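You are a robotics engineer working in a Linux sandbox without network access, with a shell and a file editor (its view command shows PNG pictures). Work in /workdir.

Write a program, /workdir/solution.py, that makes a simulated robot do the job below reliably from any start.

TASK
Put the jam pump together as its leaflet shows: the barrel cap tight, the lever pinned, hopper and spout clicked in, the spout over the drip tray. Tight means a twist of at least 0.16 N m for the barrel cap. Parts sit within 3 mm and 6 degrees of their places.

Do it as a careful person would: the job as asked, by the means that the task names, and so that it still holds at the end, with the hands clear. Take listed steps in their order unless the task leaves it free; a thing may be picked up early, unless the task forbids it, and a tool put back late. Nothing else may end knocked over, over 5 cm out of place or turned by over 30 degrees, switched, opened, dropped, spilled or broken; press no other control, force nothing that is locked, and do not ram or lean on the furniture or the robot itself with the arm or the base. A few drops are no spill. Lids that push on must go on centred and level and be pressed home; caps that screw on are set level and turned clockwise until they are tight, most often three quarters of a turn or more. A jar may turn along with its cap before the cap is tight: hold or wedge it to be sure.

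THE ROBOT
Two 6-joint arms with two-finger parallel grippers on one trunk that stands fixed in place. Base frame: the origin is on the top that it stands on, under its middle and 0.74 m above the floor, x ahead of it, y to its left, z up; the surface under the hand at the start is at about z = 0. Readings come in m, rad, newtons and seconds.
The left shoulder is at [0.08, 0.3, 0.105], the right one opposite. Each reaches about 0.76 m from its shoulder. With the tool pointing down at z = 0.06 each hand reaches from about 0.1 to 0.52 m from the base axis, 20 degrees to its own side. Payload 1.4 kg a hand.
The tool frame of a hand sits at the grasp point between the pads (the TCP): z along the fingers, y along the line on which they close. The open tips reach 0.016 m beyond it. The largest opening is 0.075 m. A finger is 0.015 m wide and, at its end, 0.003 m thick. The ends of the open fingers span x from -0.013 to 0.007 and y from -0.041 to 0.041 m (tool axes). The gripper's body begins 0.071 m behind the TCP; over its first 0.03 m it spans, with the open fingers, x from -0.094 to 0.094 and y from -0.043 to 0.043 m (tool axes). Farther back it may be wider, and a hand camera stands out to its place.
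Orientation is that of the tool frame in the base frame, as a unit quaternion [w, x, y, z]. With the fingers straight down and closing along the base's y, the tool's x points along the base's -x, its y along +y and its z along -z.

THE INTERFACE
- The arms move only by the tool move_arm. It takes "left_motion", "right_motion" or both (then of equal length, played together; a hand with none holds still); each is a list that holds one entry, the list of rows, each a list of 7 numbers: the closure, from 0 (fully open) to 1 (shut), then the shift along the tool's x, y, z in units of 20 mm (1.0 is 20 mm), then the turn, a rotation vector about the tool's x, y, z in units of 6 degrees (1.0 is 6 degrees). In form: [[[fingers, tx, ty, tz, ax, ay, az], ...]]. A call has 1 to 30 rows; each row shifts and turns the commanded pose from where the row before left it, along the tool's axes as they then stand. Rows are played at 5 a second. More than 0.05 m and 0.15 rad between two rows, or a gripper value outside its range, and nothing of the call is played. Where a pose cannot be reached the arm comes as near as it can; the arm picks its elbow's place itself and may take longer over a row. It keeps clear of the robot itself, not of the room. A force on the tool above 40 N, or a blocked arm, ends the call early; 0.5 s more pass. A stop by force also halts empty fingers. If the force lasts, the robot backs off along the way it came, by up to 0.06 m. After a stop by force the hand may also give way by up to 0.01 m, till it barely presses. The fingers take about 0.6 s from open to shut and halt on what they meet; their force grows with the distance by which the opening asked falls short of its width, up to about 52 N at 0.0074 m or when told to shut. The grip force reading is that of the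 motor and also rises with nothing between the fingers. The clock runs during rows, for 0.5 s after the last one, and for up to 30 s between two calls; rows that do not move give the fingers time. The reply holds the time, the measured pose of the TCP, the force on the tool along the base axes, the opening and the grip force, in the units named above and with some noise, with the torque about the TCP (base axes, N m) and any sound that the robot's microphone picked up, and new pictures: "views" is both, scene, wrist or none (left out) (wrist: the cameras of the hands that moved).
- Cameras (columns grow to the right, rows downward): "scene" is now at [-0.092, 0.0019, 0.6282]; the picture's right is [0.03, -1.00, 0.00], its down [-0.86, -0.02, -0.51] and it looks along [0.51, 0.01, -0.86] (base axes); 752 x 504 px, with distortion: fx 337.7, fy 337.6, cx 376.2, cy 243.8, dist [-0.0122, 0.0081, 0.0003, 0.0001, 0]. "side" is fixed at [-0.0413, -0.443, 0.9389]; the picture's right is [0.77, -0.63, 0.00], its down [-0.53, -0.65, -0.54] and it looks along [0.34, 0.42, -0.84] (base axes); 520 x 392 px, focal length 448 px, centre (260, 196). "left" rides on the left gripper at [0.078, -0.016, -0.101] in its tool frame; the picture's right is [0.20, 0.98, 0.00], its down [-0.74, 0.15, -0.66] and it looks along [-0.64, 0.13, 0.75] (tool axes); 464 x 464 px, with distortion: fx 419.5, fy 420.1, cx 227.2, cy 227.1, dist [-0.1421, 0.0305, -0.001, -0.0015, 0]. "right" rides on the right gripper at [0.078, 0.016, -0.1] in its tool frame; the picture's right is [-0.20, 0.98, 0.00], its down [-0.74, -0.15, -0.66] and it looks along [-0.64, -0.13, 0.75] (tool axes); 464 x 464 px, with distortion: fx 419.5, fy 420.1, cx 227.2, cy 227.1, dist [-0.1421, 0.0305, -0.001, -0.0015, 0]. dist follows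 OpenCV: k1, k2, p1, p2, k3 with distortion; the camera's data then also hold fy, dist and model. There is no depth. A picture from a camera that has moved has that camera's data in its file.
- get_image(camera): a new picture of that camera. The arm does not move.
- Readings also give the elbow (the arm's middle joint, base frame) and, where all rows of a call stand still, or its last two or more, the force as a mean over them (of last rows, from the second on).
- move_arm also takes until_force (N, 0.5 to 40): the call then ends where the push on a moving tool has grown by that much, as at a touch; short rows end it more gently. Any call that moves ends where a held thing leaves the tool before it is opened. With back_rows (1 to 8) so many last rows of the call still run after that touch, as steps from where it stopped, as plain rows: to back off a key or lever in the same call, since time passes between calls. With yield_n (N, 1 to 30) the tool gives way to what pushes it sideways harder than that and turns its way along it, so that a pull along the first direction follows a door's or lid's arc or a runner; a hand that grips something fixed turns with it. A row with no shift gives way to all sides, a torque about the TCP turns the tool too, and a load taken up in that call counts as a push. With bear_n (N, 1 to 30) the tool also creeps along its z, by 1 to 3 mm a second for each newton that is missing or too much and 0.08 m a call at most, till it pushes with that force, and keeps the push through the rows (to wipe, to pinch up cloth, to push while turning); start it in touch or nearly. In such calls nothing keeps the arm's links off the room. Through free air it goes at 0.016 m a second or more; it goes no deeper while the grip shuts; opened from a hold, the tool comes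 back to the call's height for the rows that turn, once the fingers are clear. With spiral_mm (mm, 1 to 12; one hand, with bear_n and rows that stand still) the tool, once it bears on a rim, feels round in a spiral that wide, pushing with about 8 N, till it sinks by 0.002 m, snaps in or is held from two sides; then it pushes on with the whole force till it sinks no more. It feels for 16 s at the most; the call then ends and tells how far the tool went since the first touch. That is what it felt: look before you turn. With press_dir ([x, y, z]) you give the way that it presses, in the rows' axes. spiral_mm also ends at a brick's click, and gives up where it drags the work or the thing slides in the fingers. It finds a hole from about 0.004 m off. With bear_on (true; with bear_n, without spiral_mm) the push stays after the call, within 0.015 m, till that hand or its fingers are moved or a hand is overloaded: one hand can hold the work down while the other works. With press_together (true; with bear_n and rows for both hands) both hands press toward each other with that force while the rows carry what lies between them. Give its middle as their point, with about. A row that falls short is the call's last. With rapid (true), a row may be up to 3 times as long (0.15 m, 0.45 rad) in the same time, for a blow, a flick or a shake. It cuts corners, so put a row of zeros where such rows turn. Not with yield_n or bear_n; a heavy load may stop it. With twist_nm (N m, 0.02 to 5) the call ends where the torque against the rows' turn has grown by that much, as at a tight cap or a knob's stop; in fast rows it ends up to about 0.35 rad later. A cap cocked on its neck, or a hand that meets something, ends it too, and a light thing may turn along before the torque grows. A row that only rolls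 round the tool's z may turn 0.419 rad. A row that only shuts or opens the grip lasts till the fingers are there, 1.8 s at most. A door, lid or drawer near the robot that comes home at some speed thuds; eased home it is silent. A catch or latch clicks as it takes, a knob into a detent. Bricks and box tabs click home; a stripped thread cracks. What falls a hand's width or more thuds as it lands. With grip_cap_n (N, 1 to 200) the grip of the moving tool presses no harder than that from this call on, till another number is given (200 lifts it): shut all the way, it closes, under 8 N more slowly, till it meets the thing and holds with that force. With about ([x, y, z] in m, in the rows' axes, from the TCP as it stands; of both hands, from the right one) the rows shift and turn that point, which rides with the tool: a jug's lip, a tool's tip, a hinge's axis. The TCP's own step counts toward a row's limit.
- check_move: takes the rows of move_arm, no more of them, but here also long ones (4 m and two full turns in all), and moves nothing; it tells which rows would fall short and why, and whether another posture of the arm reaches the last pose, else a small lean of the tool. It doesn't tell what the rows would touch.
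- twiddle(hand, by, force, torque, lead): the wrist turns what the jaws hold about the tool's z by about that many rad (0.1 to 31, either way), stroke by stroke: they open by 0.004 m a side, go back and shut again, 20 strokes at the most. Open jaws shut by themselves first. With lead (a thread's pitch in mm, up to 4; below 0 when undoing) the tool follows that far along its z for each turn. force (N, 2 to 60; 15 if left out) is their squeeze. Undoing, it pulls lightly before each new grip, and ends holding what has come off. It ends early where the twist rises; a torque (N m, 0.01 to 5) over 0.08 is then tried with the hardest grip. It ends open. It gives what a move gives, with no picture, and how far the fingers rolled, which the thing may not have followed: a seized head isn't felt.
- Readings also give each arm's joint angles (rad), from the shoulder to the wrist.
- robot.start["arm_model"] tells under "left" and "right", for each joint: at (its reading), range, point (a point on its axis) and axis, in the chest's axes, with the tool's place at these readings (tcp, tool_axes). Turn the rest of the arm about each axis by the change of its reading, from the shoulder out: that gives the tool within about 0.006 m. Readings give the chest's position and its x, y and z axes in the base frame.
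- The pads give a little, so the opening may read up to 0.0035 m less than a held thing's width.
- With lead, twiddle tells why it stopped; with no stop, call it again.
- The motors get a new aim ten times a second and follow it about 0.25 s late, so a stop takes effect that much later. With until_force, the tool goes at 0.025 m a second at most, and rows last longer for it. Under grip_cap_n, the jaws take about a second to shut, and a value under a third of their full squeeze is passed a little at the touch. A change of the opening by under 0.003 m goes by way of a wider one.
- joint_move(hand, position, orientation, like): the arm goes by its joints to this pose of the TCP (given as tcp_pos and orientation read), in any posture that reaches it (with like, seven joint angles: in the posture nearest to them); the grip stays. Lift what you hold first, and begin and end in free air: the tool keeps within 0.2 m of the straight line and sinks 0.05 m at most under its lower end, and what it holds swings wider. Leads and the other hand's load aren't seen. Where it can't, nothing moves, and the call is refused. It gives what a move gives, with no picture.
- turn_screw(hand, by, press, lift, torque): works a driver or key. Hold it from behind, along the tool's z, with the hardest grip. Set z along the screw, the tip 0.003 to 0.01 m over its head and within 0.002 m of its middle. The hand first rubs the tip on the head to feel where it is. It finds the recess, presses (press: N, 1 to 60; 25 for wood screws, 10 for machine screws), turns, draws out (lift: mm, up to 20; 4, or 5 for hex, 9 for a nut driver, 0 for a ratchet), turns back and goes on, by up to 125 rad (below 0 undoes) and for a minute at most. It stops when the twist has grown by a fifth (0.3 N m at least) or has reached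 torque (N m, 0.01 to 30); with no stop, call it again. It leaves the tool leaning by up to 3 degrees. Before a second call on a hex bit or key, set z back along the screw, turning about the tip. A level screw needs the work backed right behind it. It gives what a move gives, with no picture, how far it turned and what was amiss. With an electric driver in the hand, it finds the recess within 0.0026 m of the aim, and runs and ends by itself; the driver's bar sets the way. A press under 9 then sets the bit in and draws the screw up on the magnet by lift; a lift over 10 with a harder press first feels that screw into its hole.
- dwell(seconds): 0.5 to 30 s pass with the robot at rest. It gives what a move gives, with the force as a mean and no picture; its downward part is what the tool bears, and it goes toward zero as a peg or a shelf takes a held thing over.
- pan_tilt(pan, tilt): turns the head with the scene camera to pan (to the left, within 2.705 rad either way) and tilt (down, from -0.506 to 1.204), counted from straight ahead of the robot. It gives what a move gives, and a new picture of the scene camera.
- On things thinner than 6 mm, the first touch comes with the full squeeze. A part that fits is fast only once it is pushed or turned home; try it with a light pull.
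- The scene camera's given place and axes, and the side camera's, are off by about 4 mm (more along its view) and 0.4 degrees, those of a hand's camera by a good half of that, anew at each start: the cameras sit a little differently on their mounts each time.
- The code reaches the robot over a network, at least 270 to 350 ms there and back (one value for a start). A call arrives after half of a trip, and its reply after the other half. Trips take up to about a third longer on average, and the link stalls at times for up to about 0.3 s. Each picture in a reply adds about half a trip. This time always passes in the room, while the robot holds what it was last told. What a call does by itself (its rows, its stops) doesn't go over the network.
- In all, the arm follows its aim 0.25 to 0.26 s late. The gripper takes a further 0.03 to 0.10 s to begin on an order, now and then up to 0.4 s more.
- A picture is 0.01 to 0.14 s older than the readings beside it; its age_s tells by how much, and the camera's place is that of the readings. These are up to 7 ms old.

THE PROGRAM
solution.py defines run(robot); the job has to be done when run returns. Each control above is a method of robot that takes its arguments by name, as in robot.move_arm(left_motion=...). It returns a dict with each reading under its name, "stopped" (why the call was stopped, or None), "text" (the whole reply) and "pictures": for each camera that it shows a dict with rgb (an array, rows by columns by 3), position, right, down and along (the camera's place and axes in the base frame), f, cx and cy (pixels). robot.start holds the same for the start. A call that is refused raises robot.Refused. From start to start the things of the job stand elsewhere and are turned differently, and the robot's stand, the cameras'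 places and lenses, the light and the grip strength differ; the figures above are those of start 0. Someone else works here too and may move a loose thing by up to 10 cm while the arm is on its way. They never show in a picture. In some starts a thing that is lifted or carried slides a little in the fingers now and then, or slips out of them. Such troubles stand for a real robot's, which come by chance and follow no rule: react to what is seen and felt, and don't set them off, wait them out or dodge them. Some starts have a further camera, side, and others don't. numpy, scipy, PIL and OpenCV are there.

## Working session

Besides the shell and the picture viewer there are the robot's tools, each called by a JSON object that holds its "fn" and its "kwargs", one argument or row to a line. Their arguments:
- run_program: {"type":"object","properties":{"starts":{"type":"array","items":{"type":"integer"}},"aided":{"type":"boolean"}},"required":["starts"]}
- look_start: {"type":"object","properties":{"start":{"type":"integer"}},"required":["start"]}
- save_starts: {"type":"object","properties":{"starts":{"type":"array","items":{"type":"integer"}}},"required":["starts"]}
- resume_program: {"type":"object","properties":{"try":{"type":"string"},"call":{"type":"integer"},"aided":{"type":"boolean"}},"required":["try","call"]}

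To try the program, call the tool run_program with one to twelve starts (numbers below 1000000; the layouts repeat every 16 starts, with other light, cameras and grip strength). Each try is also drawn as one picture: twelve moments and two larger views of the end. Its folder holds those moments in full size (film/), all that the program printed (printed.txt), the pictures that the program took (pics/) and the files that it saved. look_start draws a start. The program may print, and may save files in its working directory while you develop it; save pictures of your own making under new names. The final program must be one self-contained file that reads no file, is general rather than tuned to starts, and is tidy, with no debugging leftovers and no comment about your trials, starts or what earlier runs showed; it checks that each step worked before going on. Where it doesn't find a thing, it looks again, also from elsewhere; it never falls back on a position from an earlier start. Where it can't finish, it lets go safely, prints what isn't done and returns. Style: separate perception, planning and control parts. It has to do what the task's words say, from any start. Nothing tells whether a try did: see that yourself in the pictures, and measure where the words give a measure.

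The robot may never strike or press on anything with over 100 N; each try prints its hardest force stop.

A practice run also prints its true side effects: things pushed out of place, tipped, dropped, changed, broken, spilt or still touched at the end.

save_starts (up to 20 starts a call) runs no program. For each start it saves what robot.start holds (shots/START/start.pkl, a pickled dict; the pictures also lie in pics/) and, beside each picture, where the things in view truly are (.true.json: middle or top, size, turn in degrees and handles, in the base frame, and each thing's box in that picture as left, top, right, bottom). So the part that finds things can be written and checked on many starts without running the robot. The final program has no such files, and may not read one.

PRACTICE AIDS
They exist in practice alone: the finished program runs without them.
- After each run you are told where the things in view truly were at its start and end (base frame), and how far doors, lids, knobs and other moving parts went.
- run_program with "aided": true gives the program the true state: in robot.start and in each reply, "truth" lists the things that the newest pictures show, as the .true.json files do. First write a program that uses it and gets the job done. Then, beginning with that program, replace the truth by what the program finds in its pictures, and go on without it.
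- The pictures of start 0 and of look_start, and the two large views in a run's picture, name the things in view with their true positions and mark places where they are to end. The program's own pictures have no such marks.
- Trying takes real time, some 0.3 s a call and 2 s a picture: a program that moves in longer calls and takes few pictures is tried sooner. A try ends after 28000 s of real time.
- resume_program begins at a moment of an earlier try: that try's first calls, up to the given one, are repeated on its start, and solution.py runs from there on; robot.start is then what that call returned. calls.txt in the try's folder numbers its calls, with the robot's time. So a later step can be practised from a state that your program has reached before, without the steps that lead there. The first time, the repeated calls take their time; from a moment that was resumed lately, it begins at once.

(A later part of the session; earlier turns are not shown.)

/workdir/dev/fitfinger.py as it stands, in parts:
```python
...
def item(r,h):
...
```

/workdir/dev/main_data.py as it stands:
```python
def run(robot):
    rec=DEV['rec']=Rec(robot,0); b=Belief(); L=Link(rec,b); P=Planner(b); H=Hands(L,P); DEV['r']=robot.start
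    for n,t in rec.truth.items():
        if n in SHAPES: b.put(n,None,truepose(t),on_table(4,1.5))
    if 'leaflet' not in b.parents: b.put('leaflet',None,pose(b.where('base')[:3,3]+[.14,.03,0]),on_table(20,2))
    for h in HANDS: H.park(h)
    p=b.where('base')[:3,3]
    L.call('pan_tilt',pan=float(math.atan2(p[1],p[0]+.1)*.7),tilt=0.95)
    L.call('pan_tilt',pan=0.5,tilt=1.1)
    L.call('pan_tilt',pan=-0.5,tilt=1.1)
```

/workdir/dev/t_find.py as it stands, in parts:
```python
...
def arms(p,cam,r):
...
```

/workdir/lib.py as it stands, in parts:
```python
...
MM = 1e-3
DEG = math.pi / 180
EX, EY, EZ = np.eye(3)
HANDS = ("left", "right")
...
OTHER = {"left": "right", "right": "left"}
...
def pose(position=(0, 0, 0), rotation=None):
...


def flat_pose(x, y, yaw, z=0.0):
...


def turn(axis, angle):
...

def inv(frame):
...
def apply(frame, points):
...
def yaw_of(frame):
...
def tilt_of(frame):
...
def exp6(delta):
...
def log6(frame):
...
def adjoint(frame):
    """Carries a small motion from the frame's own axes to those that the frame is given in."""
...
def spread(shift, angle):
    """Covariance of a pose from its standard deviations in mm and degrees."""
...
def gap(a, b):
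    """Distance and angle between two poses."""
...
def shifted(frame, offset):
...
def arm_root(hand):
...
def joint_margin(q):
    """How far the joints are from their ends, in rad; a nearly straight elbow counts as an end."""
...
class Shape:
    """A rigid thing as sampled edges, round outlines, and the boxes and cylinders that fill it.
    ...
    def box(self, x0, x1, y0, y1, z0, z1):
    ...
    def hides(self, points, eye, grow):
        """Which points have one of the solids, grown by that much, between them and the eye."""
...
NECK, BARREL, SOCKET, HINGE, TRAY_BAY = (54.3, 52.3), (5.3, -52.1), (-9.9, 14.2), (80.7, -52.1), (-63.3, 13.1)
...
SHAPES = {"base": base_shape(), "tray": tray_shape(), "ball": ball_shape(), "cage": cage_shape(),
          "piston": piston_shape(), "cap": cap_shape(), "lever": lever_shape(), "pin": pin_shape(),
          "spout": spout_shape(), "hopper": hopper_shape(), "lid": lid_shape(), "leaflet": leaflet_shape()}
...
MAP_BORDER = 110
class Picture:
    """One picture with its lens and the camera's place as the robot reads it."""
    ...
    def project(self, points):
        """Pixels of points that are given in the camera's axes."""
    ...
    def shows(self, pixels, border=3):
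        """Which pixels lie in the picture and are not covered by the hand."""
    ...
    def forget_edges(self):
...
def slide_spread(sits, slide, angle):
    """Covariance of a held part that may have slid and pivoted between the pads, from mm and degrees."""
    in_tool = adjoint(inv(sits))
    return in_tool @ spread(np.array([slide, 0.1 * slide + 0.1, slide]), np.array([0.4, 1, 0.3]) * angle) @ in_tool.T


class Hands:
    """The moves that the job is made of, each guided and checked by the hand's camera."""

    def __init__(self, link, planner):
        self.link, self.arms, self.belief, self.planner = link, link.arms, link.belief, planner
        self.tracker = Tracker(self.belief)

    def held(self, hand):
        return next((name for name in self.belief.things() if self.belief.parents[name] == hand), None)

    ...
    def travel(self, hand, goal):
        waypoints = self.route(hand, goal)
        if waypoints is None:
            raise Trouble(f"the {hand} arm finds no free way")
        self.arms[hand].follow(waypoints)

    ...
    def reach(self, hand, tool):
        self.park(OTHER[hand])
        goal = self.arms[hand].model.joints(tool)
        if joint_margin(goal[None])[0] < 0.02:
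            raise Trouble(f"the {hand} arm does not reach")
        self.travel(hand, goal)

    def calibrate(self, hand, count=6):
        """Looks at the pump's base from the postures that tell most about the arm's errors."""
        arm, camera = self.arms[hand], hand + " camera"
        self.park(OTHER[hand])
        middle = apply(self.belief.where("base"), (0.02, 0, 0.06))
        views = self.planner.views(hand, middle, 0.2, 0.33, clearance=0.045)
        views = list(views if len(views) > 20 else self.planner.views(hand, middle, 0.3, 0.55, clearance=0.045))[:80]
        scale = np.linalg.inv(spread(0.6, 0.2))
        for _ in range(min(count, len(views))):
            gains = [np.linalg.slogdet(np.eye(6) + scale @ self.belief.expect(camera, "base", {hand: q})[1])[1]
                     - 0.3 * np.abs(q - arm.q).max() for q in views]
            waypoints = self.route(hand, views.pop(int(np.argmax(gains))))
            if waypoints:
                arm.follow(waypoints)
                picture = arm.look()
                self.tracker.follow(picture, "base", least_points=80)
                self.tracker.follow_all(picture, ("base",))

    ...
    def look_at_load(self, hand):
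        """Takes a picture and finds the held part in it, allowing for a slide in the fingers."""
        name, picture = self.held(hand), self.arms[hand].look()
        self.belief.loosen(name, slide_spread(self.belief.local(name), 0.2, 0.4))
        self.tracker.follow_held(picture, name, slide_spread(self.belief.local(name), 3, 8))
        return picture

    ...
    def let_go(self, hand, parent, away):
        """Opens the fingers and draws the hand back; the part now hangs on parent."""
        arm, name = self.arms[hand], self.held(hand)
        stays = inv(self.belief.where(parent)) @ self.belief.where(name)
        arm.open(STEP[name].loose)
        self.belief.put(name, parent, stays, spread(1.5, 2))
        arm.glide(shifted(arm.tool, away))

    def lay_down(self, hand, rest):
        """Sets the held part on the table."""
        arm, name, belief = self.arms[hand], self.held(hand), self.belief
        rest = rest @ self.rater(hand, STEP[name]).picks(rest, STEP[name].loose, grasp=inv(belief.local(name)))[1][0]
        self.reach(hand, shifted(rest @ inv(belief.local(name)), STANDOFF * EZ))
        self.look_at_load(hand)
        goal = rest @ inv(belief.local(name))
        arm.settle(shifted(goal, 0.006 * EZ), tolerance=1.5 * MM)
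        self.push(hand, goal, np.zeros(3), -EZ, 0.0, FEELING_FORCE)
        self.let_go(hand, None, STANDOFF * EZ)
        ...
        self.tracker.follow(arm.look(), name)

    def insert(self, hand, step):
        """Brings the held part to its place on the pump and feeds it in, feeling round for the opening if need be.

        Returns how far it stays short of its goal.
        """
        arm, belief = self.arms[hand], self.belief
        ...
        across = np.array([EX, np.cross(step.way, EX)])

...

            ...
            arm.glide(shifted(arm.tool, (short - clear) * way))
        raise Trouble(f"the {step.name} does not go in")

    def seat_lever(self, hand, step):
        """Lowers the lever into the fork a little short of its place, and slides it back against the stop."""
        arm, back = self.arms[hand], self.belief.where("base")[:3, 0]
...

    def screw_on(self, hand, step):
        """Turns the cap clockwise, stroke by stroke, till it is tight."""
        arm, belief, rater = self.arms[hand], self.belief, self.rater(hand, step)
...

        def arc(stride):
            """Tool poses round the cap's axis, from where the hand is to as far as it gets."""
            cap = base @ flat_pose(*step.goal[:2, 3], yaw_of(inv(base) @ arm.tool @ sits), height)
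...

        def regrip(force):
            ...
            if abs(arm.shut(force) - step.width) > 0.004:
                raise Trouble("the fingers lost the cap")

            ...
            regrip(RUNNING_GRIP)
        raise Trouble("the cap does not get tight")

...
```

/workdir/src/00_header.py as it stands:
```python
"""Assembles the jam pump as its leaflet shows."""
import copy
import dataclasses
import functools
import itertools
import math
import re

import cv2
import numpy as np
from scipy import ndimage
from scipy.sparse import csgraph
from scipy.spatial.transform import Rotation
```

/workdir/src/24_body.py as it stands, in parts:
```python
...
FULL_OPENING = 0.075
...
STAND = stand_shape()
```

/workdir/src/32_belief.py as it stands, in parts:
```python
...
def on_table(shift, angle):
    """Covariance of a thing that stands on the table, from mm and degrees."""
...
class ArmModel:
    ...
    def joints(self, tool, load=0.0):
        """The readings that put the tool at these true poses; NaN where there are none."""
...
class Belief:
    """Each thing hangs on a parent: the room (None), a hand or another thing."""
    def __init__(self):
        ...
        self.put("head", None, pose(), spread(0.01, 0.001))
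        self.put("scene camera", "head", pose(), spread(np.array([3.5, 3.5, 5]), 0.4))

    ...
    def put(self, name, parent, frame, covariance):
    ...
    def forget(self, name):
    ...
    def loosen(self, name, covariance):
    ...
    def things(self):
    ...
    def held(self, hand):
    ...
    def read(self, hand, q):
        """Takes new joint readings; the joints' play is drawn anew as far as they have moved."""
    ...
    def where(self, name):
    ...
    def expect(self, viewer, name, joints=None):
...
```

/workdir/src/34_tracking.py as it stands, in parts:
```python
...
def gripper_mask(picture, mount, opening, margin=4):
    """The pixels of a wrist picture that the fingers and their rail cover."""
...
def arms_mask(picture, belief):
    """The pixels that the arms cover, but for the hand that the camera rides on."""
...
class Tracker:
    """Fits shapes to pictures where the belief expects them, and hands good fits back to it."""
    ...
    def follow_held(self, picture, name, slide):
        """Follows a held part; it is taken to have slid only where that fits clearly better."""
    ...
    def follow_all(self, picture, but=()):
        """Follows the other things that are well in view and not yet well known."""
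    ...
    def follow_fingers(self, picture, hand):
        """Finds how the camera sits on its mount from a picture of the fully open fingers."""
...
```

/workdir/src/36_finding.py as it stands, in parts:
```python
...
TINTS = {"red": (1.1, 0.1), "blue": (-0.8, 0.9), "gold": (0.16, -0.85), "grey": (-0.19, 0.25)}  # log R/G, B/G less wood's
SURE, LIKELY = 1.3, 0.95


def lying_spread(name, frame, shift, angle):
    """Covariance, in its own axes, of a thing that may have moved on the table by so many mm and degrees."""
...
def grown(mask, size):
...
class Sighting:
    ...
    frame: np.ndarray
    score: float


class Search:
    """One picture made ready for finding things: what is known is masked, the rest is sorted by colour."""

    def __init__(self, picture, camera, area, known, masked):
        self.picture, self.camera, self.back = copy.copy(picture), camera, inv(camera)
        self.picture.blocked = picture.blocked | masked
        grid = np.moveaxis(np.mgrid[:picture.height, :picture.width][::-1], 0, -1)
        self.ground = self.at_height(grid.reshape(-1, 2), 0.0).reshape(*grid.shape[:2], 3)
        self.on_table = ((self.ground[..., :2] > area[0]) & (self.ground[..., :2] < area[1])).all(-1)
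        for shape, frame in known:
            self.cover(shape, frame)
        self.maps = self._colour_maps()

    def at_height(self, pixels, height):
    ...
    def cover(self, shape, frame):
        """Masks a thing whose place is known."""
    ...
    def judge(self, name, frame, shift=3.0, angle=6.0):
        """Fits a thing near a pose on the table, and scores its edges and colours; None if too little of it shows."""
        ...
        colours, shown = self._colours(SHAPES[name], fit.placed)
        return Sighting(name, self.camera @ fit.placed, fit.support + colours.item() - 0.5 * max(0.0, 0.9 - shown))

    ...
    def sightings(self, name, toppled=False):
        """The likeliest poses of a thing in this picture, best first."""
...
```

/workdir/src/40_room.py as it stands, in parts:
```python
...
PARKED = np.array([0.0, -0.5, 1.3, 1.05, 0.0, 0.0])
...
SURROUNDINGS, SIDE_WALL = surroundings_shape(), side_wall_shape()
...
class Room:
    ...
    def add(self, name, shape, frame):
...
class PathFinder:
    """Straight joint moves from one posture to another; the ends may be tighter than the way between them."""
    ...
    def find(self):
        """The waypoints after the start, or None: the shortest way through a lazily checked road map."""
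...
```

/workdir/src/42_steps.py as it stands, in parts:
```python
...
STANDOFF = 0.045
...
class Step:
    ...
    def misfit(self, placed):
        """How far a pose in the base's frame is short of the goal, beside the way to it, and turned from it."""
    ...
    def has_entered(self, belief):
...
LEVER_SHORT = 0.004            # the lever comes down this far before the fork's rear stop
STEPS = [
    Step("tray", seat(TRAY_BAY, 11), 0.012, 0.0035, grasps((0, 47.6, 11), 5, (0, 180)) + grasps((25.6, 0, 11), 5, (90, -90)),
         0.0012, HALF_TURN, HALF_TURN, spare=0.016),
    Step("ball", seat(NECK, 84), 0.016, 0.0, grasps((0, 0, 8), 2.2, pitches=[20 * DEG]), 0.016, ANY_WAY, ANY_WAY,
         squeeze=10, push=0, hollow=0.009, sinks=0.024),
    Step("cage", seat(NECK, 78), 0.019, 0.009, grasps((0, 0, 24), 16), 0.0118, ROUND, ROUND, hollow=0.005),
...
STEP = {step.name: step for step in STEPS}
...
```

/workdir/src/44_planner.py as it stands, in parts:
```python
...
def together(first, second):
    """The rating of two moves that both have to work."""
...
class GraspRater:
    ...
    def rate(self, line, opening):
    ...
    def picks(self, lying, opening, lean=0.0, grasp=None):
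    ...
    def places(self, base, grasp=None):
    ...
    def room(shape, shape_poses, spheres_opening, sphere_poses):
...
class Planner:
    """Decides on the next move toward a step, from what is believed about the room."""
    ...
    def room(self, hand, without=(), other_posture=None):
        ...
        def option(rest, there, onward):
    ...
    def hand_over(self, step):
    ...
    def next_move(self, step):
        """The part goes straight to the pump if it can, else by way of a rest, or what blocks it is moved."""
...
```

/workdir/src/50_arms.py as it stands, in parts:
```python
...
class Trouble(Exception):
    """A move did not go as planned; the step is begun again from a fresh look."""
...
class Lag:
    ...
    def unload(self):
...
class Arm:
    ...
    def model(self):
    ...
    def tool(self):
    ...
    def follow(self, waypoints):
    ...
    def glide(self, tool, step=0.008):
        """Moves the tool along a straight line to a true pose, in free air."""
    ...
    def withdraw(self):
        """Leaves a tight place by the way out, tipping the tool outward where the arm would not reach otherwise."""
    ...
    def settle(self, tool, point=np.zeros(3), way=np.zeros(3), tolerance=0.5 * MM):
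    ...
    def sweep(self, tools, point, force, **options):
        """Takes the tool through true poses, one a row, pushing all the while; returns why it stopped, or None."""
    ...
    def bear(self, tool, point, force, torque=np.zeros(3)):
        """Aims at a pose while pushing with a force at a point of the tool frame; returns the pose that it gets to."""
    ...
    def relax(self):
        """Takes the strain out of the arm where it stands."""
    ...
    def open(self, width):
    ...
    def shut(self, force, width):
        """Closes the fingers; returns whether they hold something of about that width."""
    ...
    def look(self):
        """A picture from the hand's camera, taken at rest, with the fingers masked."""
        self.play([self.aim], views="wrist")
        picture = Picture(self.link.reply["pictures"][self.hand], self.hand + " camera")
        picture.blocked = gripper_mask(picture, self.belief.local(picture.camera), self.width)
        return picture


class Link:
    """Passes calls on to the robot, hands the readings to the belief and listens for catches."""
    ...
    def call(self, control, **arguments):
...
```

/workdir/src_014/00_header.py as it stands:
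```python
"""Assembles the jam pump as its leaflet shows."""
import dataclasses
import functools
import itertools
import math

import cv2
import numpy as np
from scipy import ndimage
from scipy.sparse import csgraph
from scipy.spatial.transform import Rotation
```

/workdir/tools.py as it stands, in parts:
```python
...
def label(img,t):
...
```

```bash
cd /workdir && python - <<'E'
def sub(path, old, new, count=1):
    s=open(path).read(); assert old in s, (path, old); open(path,'w').write(s.replace(old,new,count))
sub('src/36_finding.py','SURE, LIKELY = 1.3, 0.95\n','''SURE, DOUBTFUL = 1.3, 0.75
LIKELY = {"hopper": 0.9, "spout": 1.0, "lever": 1.05, "piston": 1.1, "cage": 1.1, "cap": 1.1, "lid": 1.1, "tray": 1.2,
          "pin": 1.2, "ball": 1.3}
BY_SIZE = ("lid", "hopper", "lever", "tray", "cap", "piston", "spout", "pin", "cage", "ball")
WORK_AREA = np.array([(-0.42, -0.55), (0.33, 0.75)])  # round the pump
CLOSE = 0.42
''')
sub('src/36_finding.py','''    score: float

''','''    score: float
    eye: np.ndarray
    chance: float = 1.0

    @property
    def middle(self):
        return apply(self.frame, np.mean(SHAPES[self.name].bounds, 0))

    @property
    def is_close(self):
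        return np.linalg.norm(self.eye - self.middle) < CLOSE

    def agrees(self, other):
        return self.name == other.name and np.linalg.norm(self.middle - other.middle) < 0.02

''')
sub('src/36_finding.py','''        return Sighting(name, self.camera @ fit.placed, fit.support + colours.item() - 0.5 * max(0.0, 0.9 - shown))''',
'''        score = fit.support + colours.item() - 0.5 * max(0.0, 0.9 - shown)
        return Sighting(name, self.camera @ fit.placed, score, self.camera[:3, 3])''')
s=open('src/36_finding.py').read().rstrip('\n')+'''

    def clutter(self):
        """Boxes round whatever else lies on the open table, the higher the larger it is."""
        inner = (slice(MAP_BORDER, -MAP_BORDER),) * 2
        mask = (np.max([plane[inner] for plane in self.maps.values()], 0) > 0.6) & self.open_table
        labels, count = ndimage.label(grown(~grown(~mask, 2), 2))
        for k in range(1, count + 1):
            middle, size, angle = cv2.minAreaRect(self.ground[labels == k][:, :2].astype(np.float32) / MM)
            if min(size) > 15:
                shape = Shape()
                shape.box(-size[0] / 2, size[0] / 2, -size[1] / 2, size[1] / 2, 0, np.clip(0.4 * min(size), 12, 65))
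                yield shape, flat_pose(*np.multiply(middle, MM), angle * DEG)


class Finder:
    """Finds the parts that the belief lacks, and keeps book on where they may still be."""

    def __init__(self, belief, tracker):
        self.belief, self.tracker = belief, tracker
        self.area, self.cells, self.chances = np.array([(-0.2, -0.8), (0.75, 0.8)]), None, None
        self.leads, self.upset = [], set()

    @property
    def missing(self):
        return [name for name in BY_SIZE if name not in self.belief.parents]

    def search(self, picture):
        belief = self.belief
        known = [(STAND, pose())] + [(SHAPES[name], belief.where(name)) for name in belief.things()]
        if "leaflet" in belief.parents:
            known.append((SURROUNDINGS, belief.where("leaflet")))
        return Search(picture, belief.where(picture.camera), self.area, known)

    def _adopt(self, picture, sighting):
        name, frame = sighting.name, sighting.frame
        if tilt_of(frame) < 10 * DEG:
            frame = flat_pose(*frame[:2, 3], yaw_of(frame))
        self.belief.put(name, None, frame, lying_spread(name, frame, 8, 8))
        self.tracker.follow(picture, name, least_points=10, least_support=0.3)
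        self.leads = [lead for lead in self.leads if lead.name != name and np.linalg.norm(lead.middle - sighting.middle) > 0.02]

    def find_base(self, picture):
        """Looks for the pump's base, and for the leaflet that stands behind it; returns whether the base shows."""
        seen = self.search(picture).sightings("base")
        if not seen or seen[0].score < SURE:
            return False
        self._adopt(picture, seen[0])
        middle = self.belief.where("base")[:2, 3]
        self.belief.put("leaflet", None, flat_pose(*middle + (0.15, 0.03), 0), on_table(30, 3))
        self.area = middle + WORK_AREA
        self.cells = np.array([(x, y, 0.008) for x in np.arange(*self.area[:, 0], 0.025) for y in np.arange(*self.area[:, 1], 0.025)])
        self.cells = self.cells[np.min([np.linalg.norm(self.cells - arm_root(hand), axis=1) for hand in HANDS], 0) < 0.68]
        self._expect_near(np.r_[middle, 0], 0.35)
        return True

    def _expect_near(self, place, radius):
        self.chances = 0.01 + np.exp(-0.5 * (np.linalg.norm(self.cells - place, axis=1) / radius) ** 2)

    def lose(self, name):
        """The part is no longer where it was believed to be; it may have fallen over."""
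        self._expect_near(self.belief.where(name)[:3, 3] * (1, 1, 0), 0.1)
        self.belief.forget(name)
        self.upset.add(name)
        self.leads = []

    def _convinces(self, seen):
        """One clear view is enough, or two fair ones from different places; the ball and upset parts need a close one."""
        if not seen.is_close:
            return seen.score > SURE and seen.name != "ball" and seen.name not in self.upset
        others = [lead.score for lead in self.leads if lead.agrees(seen) and np.linalg.norm(lead.eye - seen.eye) > 0.08]
        return seen.score > SURE or seen.score + max(others, default=0) > 2 * LIKELY[seen.name]

    def scan(self, picture):
        """Looks for all missing parts in a picture."""
        search = self.search(picture)
        points, _ = self.targets()
        clarity = self.clarity(picture, search.camera, points)
        self.chances *= 1 - 0.9 * np.minimum(3 * clarity[:len(self.cells)], 1)
        for lead, share in zip(self.leads, clarity[len(self.cells):]):
            lead.chance *= 1 - 0.9 * share
        for name in self.missing:
            seen = search.sightings(name, name in self.upset)
            seen += filter(None, [search.judge(name, lead.frame, 6, 10) for lead in self.leads if lead.name == name][:4])
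            seen = sorted((each for each in seen if each.score > DOUBTFUL), key=lambda each: -each.score)
            if seen and self._convinces(seen[0]):
                self._adopt(picture, seen[0])
                search.cover(SHAPES[name], self.belief.where(name))
                continue
            for each in seen[:2]:
                each.chance = 0.0 if any(map(each.agrees, self.leads)) else 30 * math.exp(6 * min(each.score - LIKELY[name], 0.3))
                self.leads = sorted(self.leads + [each], key=lambda lead: -lead.score)

    def targets(self):
        """The places where a missing part may be, and their chances."""
        free = np.ones(len(self.cells), bool)
        for shape, frame in self._solids() + [(SURROUNDINGS, self.belief.where("leaflet"))]:
            free &= shape.distance(apply(inv(frame), self.cells)) > 0.008
        return np.vstack([self.cells] + [lead.middle for lead in self.leads]), \\
            np.r_[self.chances * free, [lead.chance for lead in self.leads]]

    def _solids(self):
        return [(STAND, pose())] + [(SHAPES[name], self.belief.where(name)) for name in self.belief.things()]

    def clarity(self, picture, camera, points):
        """How well, from 0 to 1, such a picture shows each point when the camera is at that pose."""
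        local = apply(inv(camera), points)
        shown = (local[:, 2] > 0.1) & picture.shows(picture.project(local), 30)
        for shape, frame in self._solids():
            back = inv(frame)
            shown[shown] = ~shape.hides(apply(back, points[shown]), apply(back, camera[:3, 3]), 0.008)
        distance = np.linalg.norm(local, axis=1)
        return shown * np.minimum(0.33 * camera[2, 3] / distance ** 2, 1)

    def focus(self):
        """The place round which a missing part is likeliest."""
        points, chances = self.targets()
        return points[(np.exp(-0.5 * (cdist(points, points) / 0.05) ** 2) @ chances * (chances > 0) + chances).argmax()]

    def give_up_on(self, place):
        self.chances[np.linalg.norm(self.cells - place, axis=1) < 0.05] *= 0.3
        for lead in self.leads:
            lead.chance *= 0.3 if np.linalg.norm(lead.middle - place) < 0.05 else 1.0

    def shows_ball(self, picture):
        """Whether the red of the ball shows in the pump's neck."""
        search = Search(picture, self.belief.where(picture.camera), self.area, [])
        x, y = np.rint(picture.project(apply(search.back @ self.belief.where("base"), np.r_[NECK, 74] * MM))).astype(int) + MAP_BORDER
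        return (search.maps["red"][y - 12:y + 13, x - 12:x + 13] > 0.6).sum() > 40


'''
s=s.replace('''    def __init__(self, picture, camera, area, known, masked):
        self.picture, self.camera, self.back = copy.copy(picture), camera, inv(camera)
        self.picture.blocked = picture.blocked | masked
''','''    def __init__(self, picture, camera, area, known):
        self.picture, self.camera, self.back = copy.copy(picture), camera, inv(camera)
        self.picture.forget_edges()
''')
open('src/36_finding.py','w').write(s)
sub('src/00_header.py','from scipy.spatial.transform','from scipy.spatial.distance import cdist\nfrom scipy.spatial.transform')
sub('src/50_arms.py','''        picture.blocked = gripper_mask(picture, self.belief.local(picture.camera), self.width)
''','''        picture.blocked = gripper_mask(picture, self.belief.local(picture.camera), self.width)
''')
E
cat > src/60_job.py <<'E'
# ======================================================================================
# Control, part 2: taking, carrying and fitting parts
# ======================================================================================

FEELING_FORCE = 2.5
SEARCH = [(0.0, 0.0)] * 2 + [(radius * math.sin(2 * math.pi * k / count), radius * math.cos(2 * math.pi * k / count))
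                             for radius, order in ((0.002, (0, 3, 1, 4, 2, 5)), (0.0038, range(8)))
                             for count in [len(order)] for k in order]
THREAD_PITCH, CAP_RELEASE = 0.002, 0.064
SEATED_TWIST, TIGHT_TWIST, TIGHTENING_TWIST, TIGHTENING_GRIP = 0.16, 0.28, 0.5, 45.0


def slide_spread(sits, slide, angle):
    """Covariance of a held part that may have slid and pivoted between the pads, from mm and degrees."""
    in_tool = adjoint(inv(sits))
    return in_tool @ spread(np.array([slide, 0.1 * slide + 0.1, slide]), np.array([0.4, 1, 0.3]) * angle) @ in_tool.T


class Gone(Trouble):
    """A part is not where it was believed to be."""

    def __init__(self, name):
        super().__init__(f"the {name} is not where it was")
        self.name = name


class Hands:
    """The moves that the job is made of, each guided and checked by the hand's camera."""

    def __init__(self, link, planner, tracker):
        self.link, self.arms, self.belief, self.planner, self.tracker = link, link.arms, link.belief, planner, tracker

    def route(self, hand, goal):
        arm, name = self.arms[hand], self.belief.held(hand)
        load = apply(self.belief.local(name), SHAPES[name].cloud) if name else None
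        return PathFinder(self.planner.room(hand), arm.q, goal, arm.width, load).find()

    def travel(self, hand, goal):
        waypoints = self.route(hand, goal)
        if waypoints is None:
            raise Trouble(f"the {hand} arm finds no free way")
        self.arms[hand].follow(waypoints)

    def park(self, hand):
        if np.abs(self.arms[hand].q - PARKED).max() > 0.05:
            self.travel(hand, PARKED)

    def reach(self, hand, tool, alone=True):
        if alone:
            self.park(OTHER[hand])
        goal = self.arms[hand].model.joints(tool)
        if joint_margin(goal[None])[0] < 0.02:
            raise Trouble(f"the {hand} arm does not reach")
        self.travel(hand, goal)

    def _close_in(self, move, up):
        """Brings the open fingers round the part, down the direction up, looking at it again on the way."""
        arm, name, belief = self.arms[move.hand], move.step.name, self.belief
        if belief.parents[name] is None:
            belief.loosen(name, lying_spread(name, belief.where(name), 3, 3))
        height, unseen = STANDOFF, 0
        for _ in range(6):
            picture, before = arm.look(), move.tool(belief.where(name))
            fit = self.tracker.fit(picture, name)
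            if not self.tracker.accept(picture, name, fit):
                unseen += 1
                if (height == STANDOFF and unseen > 1) or (fit and fit.count > 25 and fit.support < 0.4):
                    raise Gone(name)
            self.tracker.follow_all(picture, (name,))
            if gap(before, move.tool(belief.where(name)))[0] < (0.006 if height == STANDOFF else 0.003):
                height = 0.02 if height == STANDOFF else 0.0
            arm.way_out = (STANDOFF - height) * up
            arm.settle(shifted(move.tool(belief.where(name)), height * up), tolerance=0.8 * MM + 0.06 * height)
            if not height:
                return
        raise Gone(name)

    def take(self, move):
        """Grasps a part on the table, on the pump or in the other hand, and finds how it sits in the fingers."""
        arm, step, belief = self.arms[move.hand], move.step, self.belief
        giver, up = OTHER[move.hand], EZ
        if move.meeting is not None:
            self.reach(giver, move.meeting @ inv(belief.local(step.name)))
            self.look_at_load(giver)
            up = belief.where(step.name)[:3, 2]
        arm.open(move.opening)
        self.reach(move.hand, shifted(move.tool(belief.where(step.name)), STANDOFF * up), alone=move.meeting is None)
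        self._close_in(move, up)
        offset = log6(inv(arm.tool) @ belief.where(step.name) @ move.turn @ move.grasp)
        if not arm.shut(step.squeeze, step.width):
            arm.open(move.opening)
            raise Gone(step.name)
        sits = exp6(offset * (1, 0, 1, 0, 1, 0)) @ inv(move.grasp)
        belief.put(step.name, move.hand, sits, slide_spread(sits, 1.0, 2.0) + spread(0.3, 1.0))
        if move.meeting is not None:
            arm.way_out, self.arms[giver].way_out = None, -STANDOFF * self.arms[giver].tool[:3, 2]
            self.arms[giver].open(self.arms[giver].width + 0.014)
            self.arms[giver].withdraw()
        if not self.finishes_in_place(step):
            arm.withdraw()
        self.look_at_load(move.hand)

    def finishes_in_place(self, step):
        """A part that is in its opening stays there, unless its catch has to be set anew."""
        return step.has_entered(self.belief) and not step.clicks

    def look_at_load(self, hand):
        """Takes a picture and finds the held part in it, allowing for a slide in the fingers."""
        name, picture = self.belief.held(hand), self.arms[hand].look()
        self.belief.loosen(name, slide_spread(self.belief.local(name), 0.2, 0.4))
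        self.tracker.follow_held(picture, name, slide_spread(self.belief.local(name), 3, 8))
        return picture

    def push(self, hand, goal, point, way, inside, most):
        """Feeds a point of the tool toward where goal puts it, till it clicks or is stuck; gently till it is inside."""
        arm, force, self.link.catch = self.arms[hand], 0.0, None
        short = (apply(goal, point) - apply(arm.tool, point)) @ way
        for _ in range(60):
            stride = 0.008 if 0.012 < short < inside else 0.003
            reached = arm.bear(shifted(goal, (stride - short) * way), point, force * way)
            before, short = short, (apply(goal, point) - apply(reached, point)) @ way
            limit = most if short < inside else FEELING_FORCE
            if self.link.catch == "shut":
                return
            if short < -0.008 or (before - short < 0.25 * stride and force >= limit):
                break
            if before - short < 0.25 * stride:
                force = min(limit, max(force + FEELING_FORCE, 1.4 * force))
        arm.relax()

    def let_go(self, hand, parent, away):
        """Opens the fingers and draws the hand back; the part now hangs on parent."""
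        arm, name = self.arms[hand], self.belief.held(hand)
        stays = inv(self.belief.where(parent)) @ self.belief.where(name)
        arm.way_out = away
        arm.open(max(STEP[name].loose, arm.width + 0.003))
        self.belief.put(name, parent, stays, spread(1.5, 2))
        arm.relax()
        arm.withdraw()

    def leave_on_pump(self, hand, step):
        self.let_go(hand, "base", -(step.hollow + step.entry + 0.02) * self.belief.where("base")[:3, :3] @ step.way)

    def lay_down(self, hand, rest):
        """Sets the held part on the table."""
        arm, name, belief = self.arms[hand], self.belief.held(hand), self.belief
        rest = rest @ self.planner.rater(hand, STEP[name]).picks(rest, STEP[name].loose, grasp=inv(belief.local(name)))[1][0]
        self.reach(hand, shifted(rest @ inv(belief.local(name)), STANDOFF * EZ))
        self.look_at_load(hand)
        goal, arm.way_out = rest @ inv(belief.local(name)), STANDOFF * EZ
        arm.settle(shifted(goal, 0.006 * EZ), tolerance=1.5 * MM)
        self.push(hand, goal, np.zeros(3), -EZ, 0.0, FEELING_FORCE)
        self.let_go(hand, None, STANDOFF * EZ)
        frame = flat_pose(*belief.where(name)[:2, 3], yaw_of(belief.where(name)))
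        belief.put(name, None, frame, lying_spread(name, frame, 3, 4))
        self.tracker.follow(arm.look(), name)

    def insert(self, hand, step):
        """Brings the held part to its place on the pump and feeds it in, feeling round for the opening if need be.

        Returns how far it stays short of its goal.
        """
        arm, belief, base = self.arms[hand], self.belief, self.belief.where("base")
        in_place, across = self.finishes_in_place(step), np.array([EX, np.cross(step.way, EX)])
        if in_place:
            place = min(step.goal @ step.goal_turns, key=lambda frame: gap(base @ frame, belief.where(step.name))[1])
        else:
            place = step.goal @ self.planner.rater(hand, step).places(base, inv(belief.local(step.name)))[1][0]

        def aim(offset=(0, 0)):
            frame, sits = belief.where("base"), belief.local(step.name)
            return frame @ shifted(place, offset @ across) @ inv(sits), apply(sits, step.tip), frame[:3, :3] @ step.way

        def line_up(offset, clear, looks):
            for _ in range(looks):
                picture = self.look_at_load(hand)
                self.tracker.follow(picture, "base")
                self.tracker.follow_all(picture, ("base", step.name))
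                goal, point, way = aim(offset)
                miss = arm.miss(shifted(goal, -clear * way), point, way)
                arm.settle(shifted(goal, -clear * way), point, way)
                if miss < 0.8 * MM:
                    return

        goal, _, way = aim()
        if not in_place:
            self.reach(hand, shifted(goal, -(step.entry + 0.03) * way))
        clear, arm.way_out = step.entry, -(step.entry + 0.01) * way
        for tries, offset in enumerate(SEARCH):
            if tries or not in_place:
                line_up(offset, clear, 3 if tries < 2 else 1)
            goal, point, way = aim(offset)
            if not step.push:
                arm.glide(goal)
                return 0.0
            self.push(hand, goal, point, way, step.inside, step.push)
            if step.clicks and self.link.catch == "shut":
                return 0.0
            self.look_at_load(hand)
            goal, point, way = aim()
            short = (apply(goal, point) - apply(arm.tool, point)) @ way
            if short < step.inside:
                return short
            clear = min(step.entry, short + 0.005)
            arm.glide(shifted(arm.tool, (short - clear) * way))
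        raise Trouble(f"the {step.name} does not go in")

    def seat_lever(self, hand, step):
        """Lowers the lever into the fork a little short of its place, and slides it back against the stop."""
        arm, back = self.arms[hand], self.belief.where("base")[:3, 0]
        short = self.insert(hand, dataclasses.replace(step, goal=shifted(step.goal, -LEVER_SHORT * EX)))
        self.push(hand, shifted(arm.tool, LEVER_SHORT * back), self.belief.local(step.name)[:3, 3], back, 0.0, FEELING_FORCE)
        return short

    def screw_on(self, hand, step):
        """Turns the cap clockwise, stroke by stroke, till it is tight."""
        arm, belief, rater = self.arms[hand], self.belief, self.planner.rater(hand, step)
        sits, base = belief.local(step.name), belief.where("base")
        point, height = sits[:3, 3], (inv(base) @ arm.tool @ sits)[2, 3]

        def arc(stride):
            """Tool poses round the cap's axis, from where the hand is to as far as it gets."""
            cap = base @ flat_pose(*step.goal[:2, 3], yaw_of(inv(base) @ arm.tool @ sits), max(height, step.home[2, 3]))
            tools = np.array([cap @ turn(EZ, k * stride) @ inv(sits) for k in range(int(2.6 / abs(stride)))])
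            return tools[:1 + np.argmin(np.r_[rater.rate(tools[1:, None], CAP_RELEASE) > 0.2, False])]

        def regrip(force, most):
            arm.relax()
            arm.open(CAP_RELEASE)
            arm.sweep(arc(7 * DEG)[:most], point, np.zeros(3))
            arm.settle(arc(DEG)[0], tolerance=MM)
            if not arm.shut(force, step.width):
                raise Trouble("the fingers lost the cap")

        def bears_twist():
            """Twists with a hard grip; the cap is tight if the twist builds up instead of turning it on."""
            regrip(TIGHTENING_GRIP, 7)
            borne = 0
            for _ in range(16):
                arm.bear(arc(DEG)[0], point, -2 * EZ, -TIGHTENING_TWIST * EZ)
                borne += arm.twist > TIGHT_TWIST
                if borne == 3:
                    return True
            return False

        arm.lag.unload()
        for _ in range(20):
            tools = arc(-4 * DEG)
            for first in range(0, len(tools), 12):
                stop = arm.sweep(tools[first:first + 12], point, -3 * EZ, twist_nm=0.35)
                height -= THREAD_PITCH * len(tools[first:first + 12]) * 4 / 360
                if stop or arm.twist > SEATED_TWIST:
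                    if bears_twist():
                        return arm.relax()
                    break
            regrip(step.squeeze, None)
        raise Trouble("the cap does not get tight")

    def fit(self, hand, step):
        """Puts the held part on the pump and makes it fast; returns whether it felt and sounded so."""
        short = self.seat_lever(hand, step) if step.name == "lever" else self.insert(hand, step)
        home = self.link.catch == "shut" if step.clicks else short < 0.003
        if home and step.name == "cap":
            self.screw_on(hand, step)
        self.leave_on_pump(hand, step)
        return home and self.link.catch != "open"

    def put_aside(self, hand, rest):
        name = self.belief.held(hand)
        if name == "spout":
            self.insert(hand, dataclasses.replace(STEP[name], goal=inv(self.belief.where("base")) @ rest, push=FEELING_FORCE))
            self.leave_on_pump(hand, STEP[name])
        else:
            self.lay_down(hand, rest)


# ======================================================================================
# Control, part 3: moving the cameras to find things and to check them
# ======================================================================================

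HEAD_VIEWS = ((0.0, 0.95), (0.6, 1.1), (-0.6, 1.1))  # pan from the pump's bearing, and tilt
FIRST_RISE = np.array([-0.03, 0.0, 0.15])


class Scout:
    """Aims the head and the hands' cameras."""

    def __init__(self, hands, finder):
        self.hands, self.finder, self.link, self.belief = hands, finder, hands.link, hands.belief
        self.arms, self.planner, self.tracker, self.lenses = hands.arms, hands.planner, hands.tracker, {}

    def _head_picture(self, pan, tilt):
        picture = Picture(self.link.call("pan_tilt", pan=pan, tilt=tilt)["pictures"]["scene"], "scene camera")
        self.belief.nominal["head"] = picture.frame
        picture.blocked = arms_mask(picture, self.belief)
        return picture

    def _head_pictures(self):
        """Pictures across the table, with the arms out of the way."""
        for hand in HANDS:
            self.hands.park(hand)
        x, y = self.belief.where("base")[:2, 3]
        return (self._head_picture(math.atan2(y, x + 0.09) + pan, tilt) for pan, tilt in HEAD_VIEWS)

    def _look(self, hand, views):
        """A picture from the first of the views to which there is a way, or None."""
        self.hands.park(OTHER[hand])
        waypoints = next(filter(None, (self.hands.route(hand, q) for q in views[:3])), None)
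        if waypoints is None:
            return None
        self.arms[hand].follow(waypoints)
        picture = self.arms[hand].look()
        picture.blocked |= arms_mask(picture, self.belief)
        self.tracker.follow(picture, "base", least_points=80)
        self.tracker.follow_all(picture, ("base",))
        return picture

    def _camera(self, hand, q):
        return self.belief.arm(hand).tool(q) @ self.belief.local(hand + " camera")

    @contextlib.contextmanager
    def _wary(self):
        """Keeps the hands above any part that is not found yet."""
        self.planner.floor = max((np.ptp(SHAPES[name].bounds, axis=0)[2] for name in self.finder.missing), default=0.0)
        try:
            yield
        finally:
            self.planner.floor = 0.0

    def wake(self, start):
        """Finds how the hands' cameras sit, and takes the hands up and out of the head's view."""
        for hand, arm in self.arms.items():
            if arm.width < FULL_OPENING - MM:
                arm.open(FULL_OPENING)
            self.lenses[hand] = arm.look()
            self.tracker.follow_fingers(copy.copy(self.lenses[hand]), hand)
            arm.way_out = FIRST_RISE
            arm.withdraw()

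    def survey(self):
        """Finds the pump and the parts, gauges both arms on the pump, and notes what else is in the way."""
        with self._wary():
            for hand in HANDS:
                self.hands.park(hand)
        if "base" not in self.belief.parents and not any(
                self.finder.find_base(self._head_picture(pan, tilt)) for tilt in (0.95, 0.7, 1.15) for pan in (0, 0.5, -0.5)):
            raise Trouble("the pump's base is nowhere to be seen")
        overviews = []
        for picture in self._head_pictures():
            for name in ("base", "leaflet"):
                self.tracker.follow(picture, name, least_points=60)
            self.finder.scan(picture)
            overviews.append(picture)
        for hand in HANDS:
            self._gauge(hand)
        self._look_closer(14)
        for picture in overviews:
            self.belief.nominal["head"] = picture.frame
            self.planner.clutter += self.finder.search(picture).clutter()

    def _gauge(self, hand, count=6):
        """Looks at the pump's base from the postures that tell most about the arm's errors."""
        middle, scale = apply(self.belief.where("base"), (0.02, 0, 0.06)), np.linalg.inv(spread(0.6, 0.2))
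        with self._wary():
            views = self.planner.views(hand, middle, 0.2, 0.33)
            views = (views if len(views) > 20 else self.planner.views(hand, middle, 0.3, 0.55))[:80]
            for _ in range(min(count, len(views))):
                gains = [np.linalg.slogdet(np.eye(6) + scale @ self.belief.expect(hand + " camera", "base", {hand: q})[1])[1]
                         - 0.3 * np.abs(q - self.arms[hand].q).max() for q in views]
                views = views[np.argsort(gains)[::-1]]
                self._look(hand, views)
                views = views[1:]

    def _look_closer(self, most):
        """Takes a hand's camera to wherever a missing part is likeliest, till all are found."""
        for _ in range(most):
            if not self.finder.missing:
                return
            with self._wary():
                focus, (points, chances), options = self.finder.focus(), self.finder.targets(), []
                near = np.linalg.norm(points - focus, axis=1) < 0.2
                for hand, farthest in itertools.product(HANDS, (0.3, CLOSE)):
                    for q in self.planner.views(hand, focus, farthest - 0.12, farthest, 0.6)[:20]:
                        worth = self.finder.clarity(self.lenses[hand], self._camera(hand, q), points[near]) @ chances[near]
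                        options.append((worth, hand, q))
                options.sort(key=lambda option: -option[0])
                picture = options and self._look(options[0][1], [q for _, hand, q in options if hand == options[0][1]])
            if picture:
                self.finder.scan(picture)
            self.finder.give_up_on(focus)

    def search(self):
        """Looks for lost parts, and checks that the other loose ones still lie where they did."""
        with self._wary():
            pictures = self._head_pictures()
        for picture in pictures:
            for name in STEP:
                if self.belief.parents.get(name, "lost") is None and self.tracker.misses(picture, name):
                    self.finder.lose(name)
            self.finder.scan(picture)
        self._look_closer(10)

    def _views_of(self, step):
        """Pictures of a part's place on the pump, from close by and from several sides."""
        target = apply(self.belief.where("base") @ step.home, np.mean(SHAPES[step.name].bounds, 0))
        points, taken = apply(self.belief.where("base") @ step.home, SHAPES[step.name].cloud), []
        options = [(hand, q, self._camera(hand, q)) for hand in HANDS
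                   for q in self.planner.views(hand, target, 0.16, 0.3, 1.05 if step.name == "ball" else 0.45)[:25]]

        def worth(option):
            hand, _, camera = option
            shown = self.finder.clarity(self.lenses[hand], camera, points, but=step.name, margin=-MM).mean()
            return shown + 0.3 * camera[2, 3] / np.linalg.norm(camera[:3, 3] - target) \
                + sum(np.linalg.norm(camera[:3, 3] - other) for other in taken)

        for _ in range(min(3, len(options))):
            options.sort(key=worth, reverse=True)
            hand, _, camera = options[0]
            taken.append(camera[:3, 3])
            picture = self._look(hand, [q for other, q, _ in options if other == hand])
            options.pop(0)
            if picture:
                yield picture

    def inspect(self, step, hand=None, slack=1.0):
        """Whether a part sits at its place on the pump; None if it does not show there.

        The hand that has just let go of it looks first.
        """
        belief, seen = self.belief, False
        if step.name == "ball":
            belief.put(step.name, "base", step.home, spread(0.5, 0.01))
            return any(map(self.finder.shows_ball, self._views_of(step))) or None
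        for picture in itertools.chain([self.arms[hand].look()] if hand else [], self._views_of(step)):
            if hand and picture.camera == hand + " camera":
                self.tracker.follow(picture, "base")
                hand = None
            belief.loosen(step.name, spread(1.0, 1.5))
            if self.tracker.follow(picture, step.name, least_points=15):
                short, beside, angle = step.misfit(belief.local(step.name))
                seen = True
                if math.hypot(short + step.sinks, beside) < 0.003 * slack and angle < 5 * DEG * slack:
                    return True
        return False if seen else None


# ======================================================================================
# The job
# ======================================================================================

MOST_TROUBLES, MOST_MOVES = 8, 16


class Job:
    """Works through the leaflet, and starts a step afresh whenever something goes wrong."""

    def __init__(self, robot):
        self.belief = Belief()
        self.link, self.planner, tracker = Link(robot, self.belief), Planner(self.belief), Tracker(self.belief)
        self.hands, self.finder = Hands(self.link, self.planner, tracker), Finder(self.belief, tracker)
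        self.scout, self.done = Scout(self.hands, self.finder), []
        self.troubles, self.fittings = 0, 0

    def run(self):
        try:
            self.scout.wake(self.link.reply)
            self._persist(lambda: self.scout.survey() or True)
            for step in STEPS:
                self.fittings = 0
                self._persist(functools.partial(self._advance, step))
                self.done.append(step.name)
            print("The jam pump is put together.")
        except Trouble as trouble:
            print(f"Stopped, because {trouble}. Not done: {', '.join(name for name in STEP if name not in self.done)}.")
        self._finish()

    def _persist(self, action):
        """Repeats an action till it reports success."""
        self.troubles = 0
        for _ in range(MOST_MOVES):
            try:
                self._recover()
                if action():
                    return
            except Trouble as trouble:
                self.troubles += 1
                if self.troubles > MOST_TROUBLES:
                    raise
                print(f"Trying again: {trouble}.")
                if isinstance(trouble, Gone) and self.belief.parents.get(trouble.name) not in HANDS:
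                    self.finder.lose(trouble.name)
        raise Trouble("it takes too many moves")

    def _recover(self):
        """Frees the hands from wherever a trouble has left them."""
        for hand, arm in self.link.arms.items():
            name = self.belief.held(hand)
            if name and STEP[name].has_entered(self.belief):
                self.hands.leave_on_pump(hand, STEP[name])
            elif name and not arm.grips:
                arm.least_width = None
                self.finder.lose(name)
        for hand in sorted(HANDS, key=lambda each: self.belief.held(each) is not None):
            if self.link.arms[hand].way_out is not None:
                self.link.arms[hand].relax()
                self.link.arms[hand].withdraw()

    def _next_move(self, step):
        """What is held goes on, to the pump, to a rest or to the other hand; after trouble it is put down and taken anew."""
        name = next(filter(None, map(self.belief.held, HANDS)), None)
        if name is None:
            return self.planner.next_move(step)
        if name in self.pinched:
            return self.planner.hand_over(STEP[name])
        if name == step.name and self.troubles % 2 == 0:
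            return self.planner.next_move(step)
        return self.planner.put_aside(STEP[name], self.belief.where(step.name)[:3, 3] if name != step.name else None)

    def _advance(self, step):
        """Makes one move toward a step; returns whether the step is then done."""
        if step.name in self.finder.missing:
            self._find(step)
        move = self._next_move(step)
        if move.rating <= 0:
            raise Trouble(f"there is no way to move the {move.step.name}")
        if self.belief.parents[move.step.name] != move.hand:
            self.hands.take(move)
        if move.rest is not None:
            self.hands.put_aside(move.hand, move.rest)
        elif move.carries:
            return self._fit(move.hand, step)
        return False

    def _find(self, step):
        self.scout.search()
        if step.name in self.finder.missing:
            self.belief.put(step.name, "base", step.goal, spread(3, 4))
            if self.scout.inspect(step) is None:
                raise Gone(step.name)

    def _fit(self, hand, step):
        fast = self.hands.fit(hand, step)
        self.fittings += 1
        sits = self.scout.inspect(step, hand, 1.4 ** (self.fittings - 1))
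        if sits is None:
            raise Gone(step.name)
        if not (sits and fast):
            raise Trouble(f"the {step.name} is not home")
        return True

    def _finish(self):
        """Puts down what is still held and takes the hands away."""
        for hand in HANDS:
            with contextlib.suppress(Trouble):
                self._recover()
                name = self.belief.held(hand)
                move = name and self.planner.put_aside(STEP[name])
                if move and move.rating > 0:
                    self.hands.put_aside(hand, move.rest)
            with contextlib.suppress(Trouble):
                self.hands.park(hand)


def run(robot):
    Job(robot).run()
E
```

```text
(no output)
```

```bash
cd /workdir && for r in runs/014_start* runs/013_start0; do awk '/MOVE/{n=$3; c=0} /shut/{n=""} /fit/{ if($4==n && c<3){c++; printf "%s:%s/%s/%s ", substr(n,1,3),$7,$9,$11}}' $r/log.txt; echo; echo; done
```

```text
tra:0.84/259/1.2 tra:0.82/317/0.9 bal:0.81/32/1.7 bal:0.80/32/1.3 cag:0.86/206/0.8 cag:0.85/204/0.9 pis:0.93/84/0.4 pis:0.93/152/1.2 cap:0.84/184/1.0 cap:0.79/198/0.6 pin:0.77/155/1.0 pin:0.67/141/1.8 spo:0.74/117/2.3 spo:0.55/199/2.7 hop:0.66/190/0.5 hop:0.70/212/0.6 :// lid:0.84/198/1.0 lid:0.82/280/1.4 

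tra:0.76/297/1.0 tra:0.71/316/0.4 bal:0.90/32/0.9 bal:0.83/32/0.7 cag:0.90/197/0.9 cag:0.90/204/0.4 pis:0.78/89/1.1 pis:0.83/164/1.2 cap:0.87/198/0.6 cap:0.84/198/0.5 pin:0.75/158/1.1 pin:0.78/142/0.7 spo:0.63/154/1.8 spo:0.69/169/1.9 :// hop:0.71/280/0.5 hop:0.74/308/0.8 :// lid:0.81/204/0.6 lid:0.84/270/0.4 

tra:0.85/261/1.7 tra:0.72/322/1.1 bal:0.87/32/1.5 bal:0.88/32/2.0 cag:0.87/215/1.1 cag:0.85/212/1.1 cag:0.18/128/2.6 pis:0.84/91/0.7 pis:0.88/194/0.5 cap:0.73/197/0.5 cap:0.78/197/0.9 lev:0.87/201/0.7 lev:0.83/221/1.4 lev:0.86/167/1.7 lev:0.81/219/1.7 pin:0.73/157/0.9 pin:0.70/143/2.2 spo:0.72/138/2.4 spo:0.68/172/2.9 :// hop:0.65/241/0.5 hop:0.64/293/0.6 :// lid:0.86/200/0.9 lid:0.84/265/1.1 

tra:0.81/282/1.3 tra:0.81/324/0.8 bal:0.87/32/1.1 bal:0.91/32/1.2 cag:0.86/180/0.7 cag:0.83/206/0.7 pis:0.88/85/0.3 pis:0.90/171/1.1 cap:0.84/197/0.8 cap:0.81/197/0.7 lev:0.82/173/2.2 lev:0.76/226/2.0 pin:0.72/153/0.9 pin:0.72/141/1.1 spo:0.09/173/0.5 hop:0.71/246/0.5 hop:0.71/294/1.1 :// lid:0.85/194/0.3 lid:0.84/267/0.6 

cap:0.80/185/1.0 cap:0.79/198/0.7 lev:0.89/203/0.7 lev:0.86/223/0.5 lev:0.73/178/1.6 lev:0.67/219/1.6 pin:0.82/184/0.6 pin:0.80/184/1.2 spo:0.77/111/1.8 spo:0.55/188/2.7 spo:0.23/171/3.5 
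```

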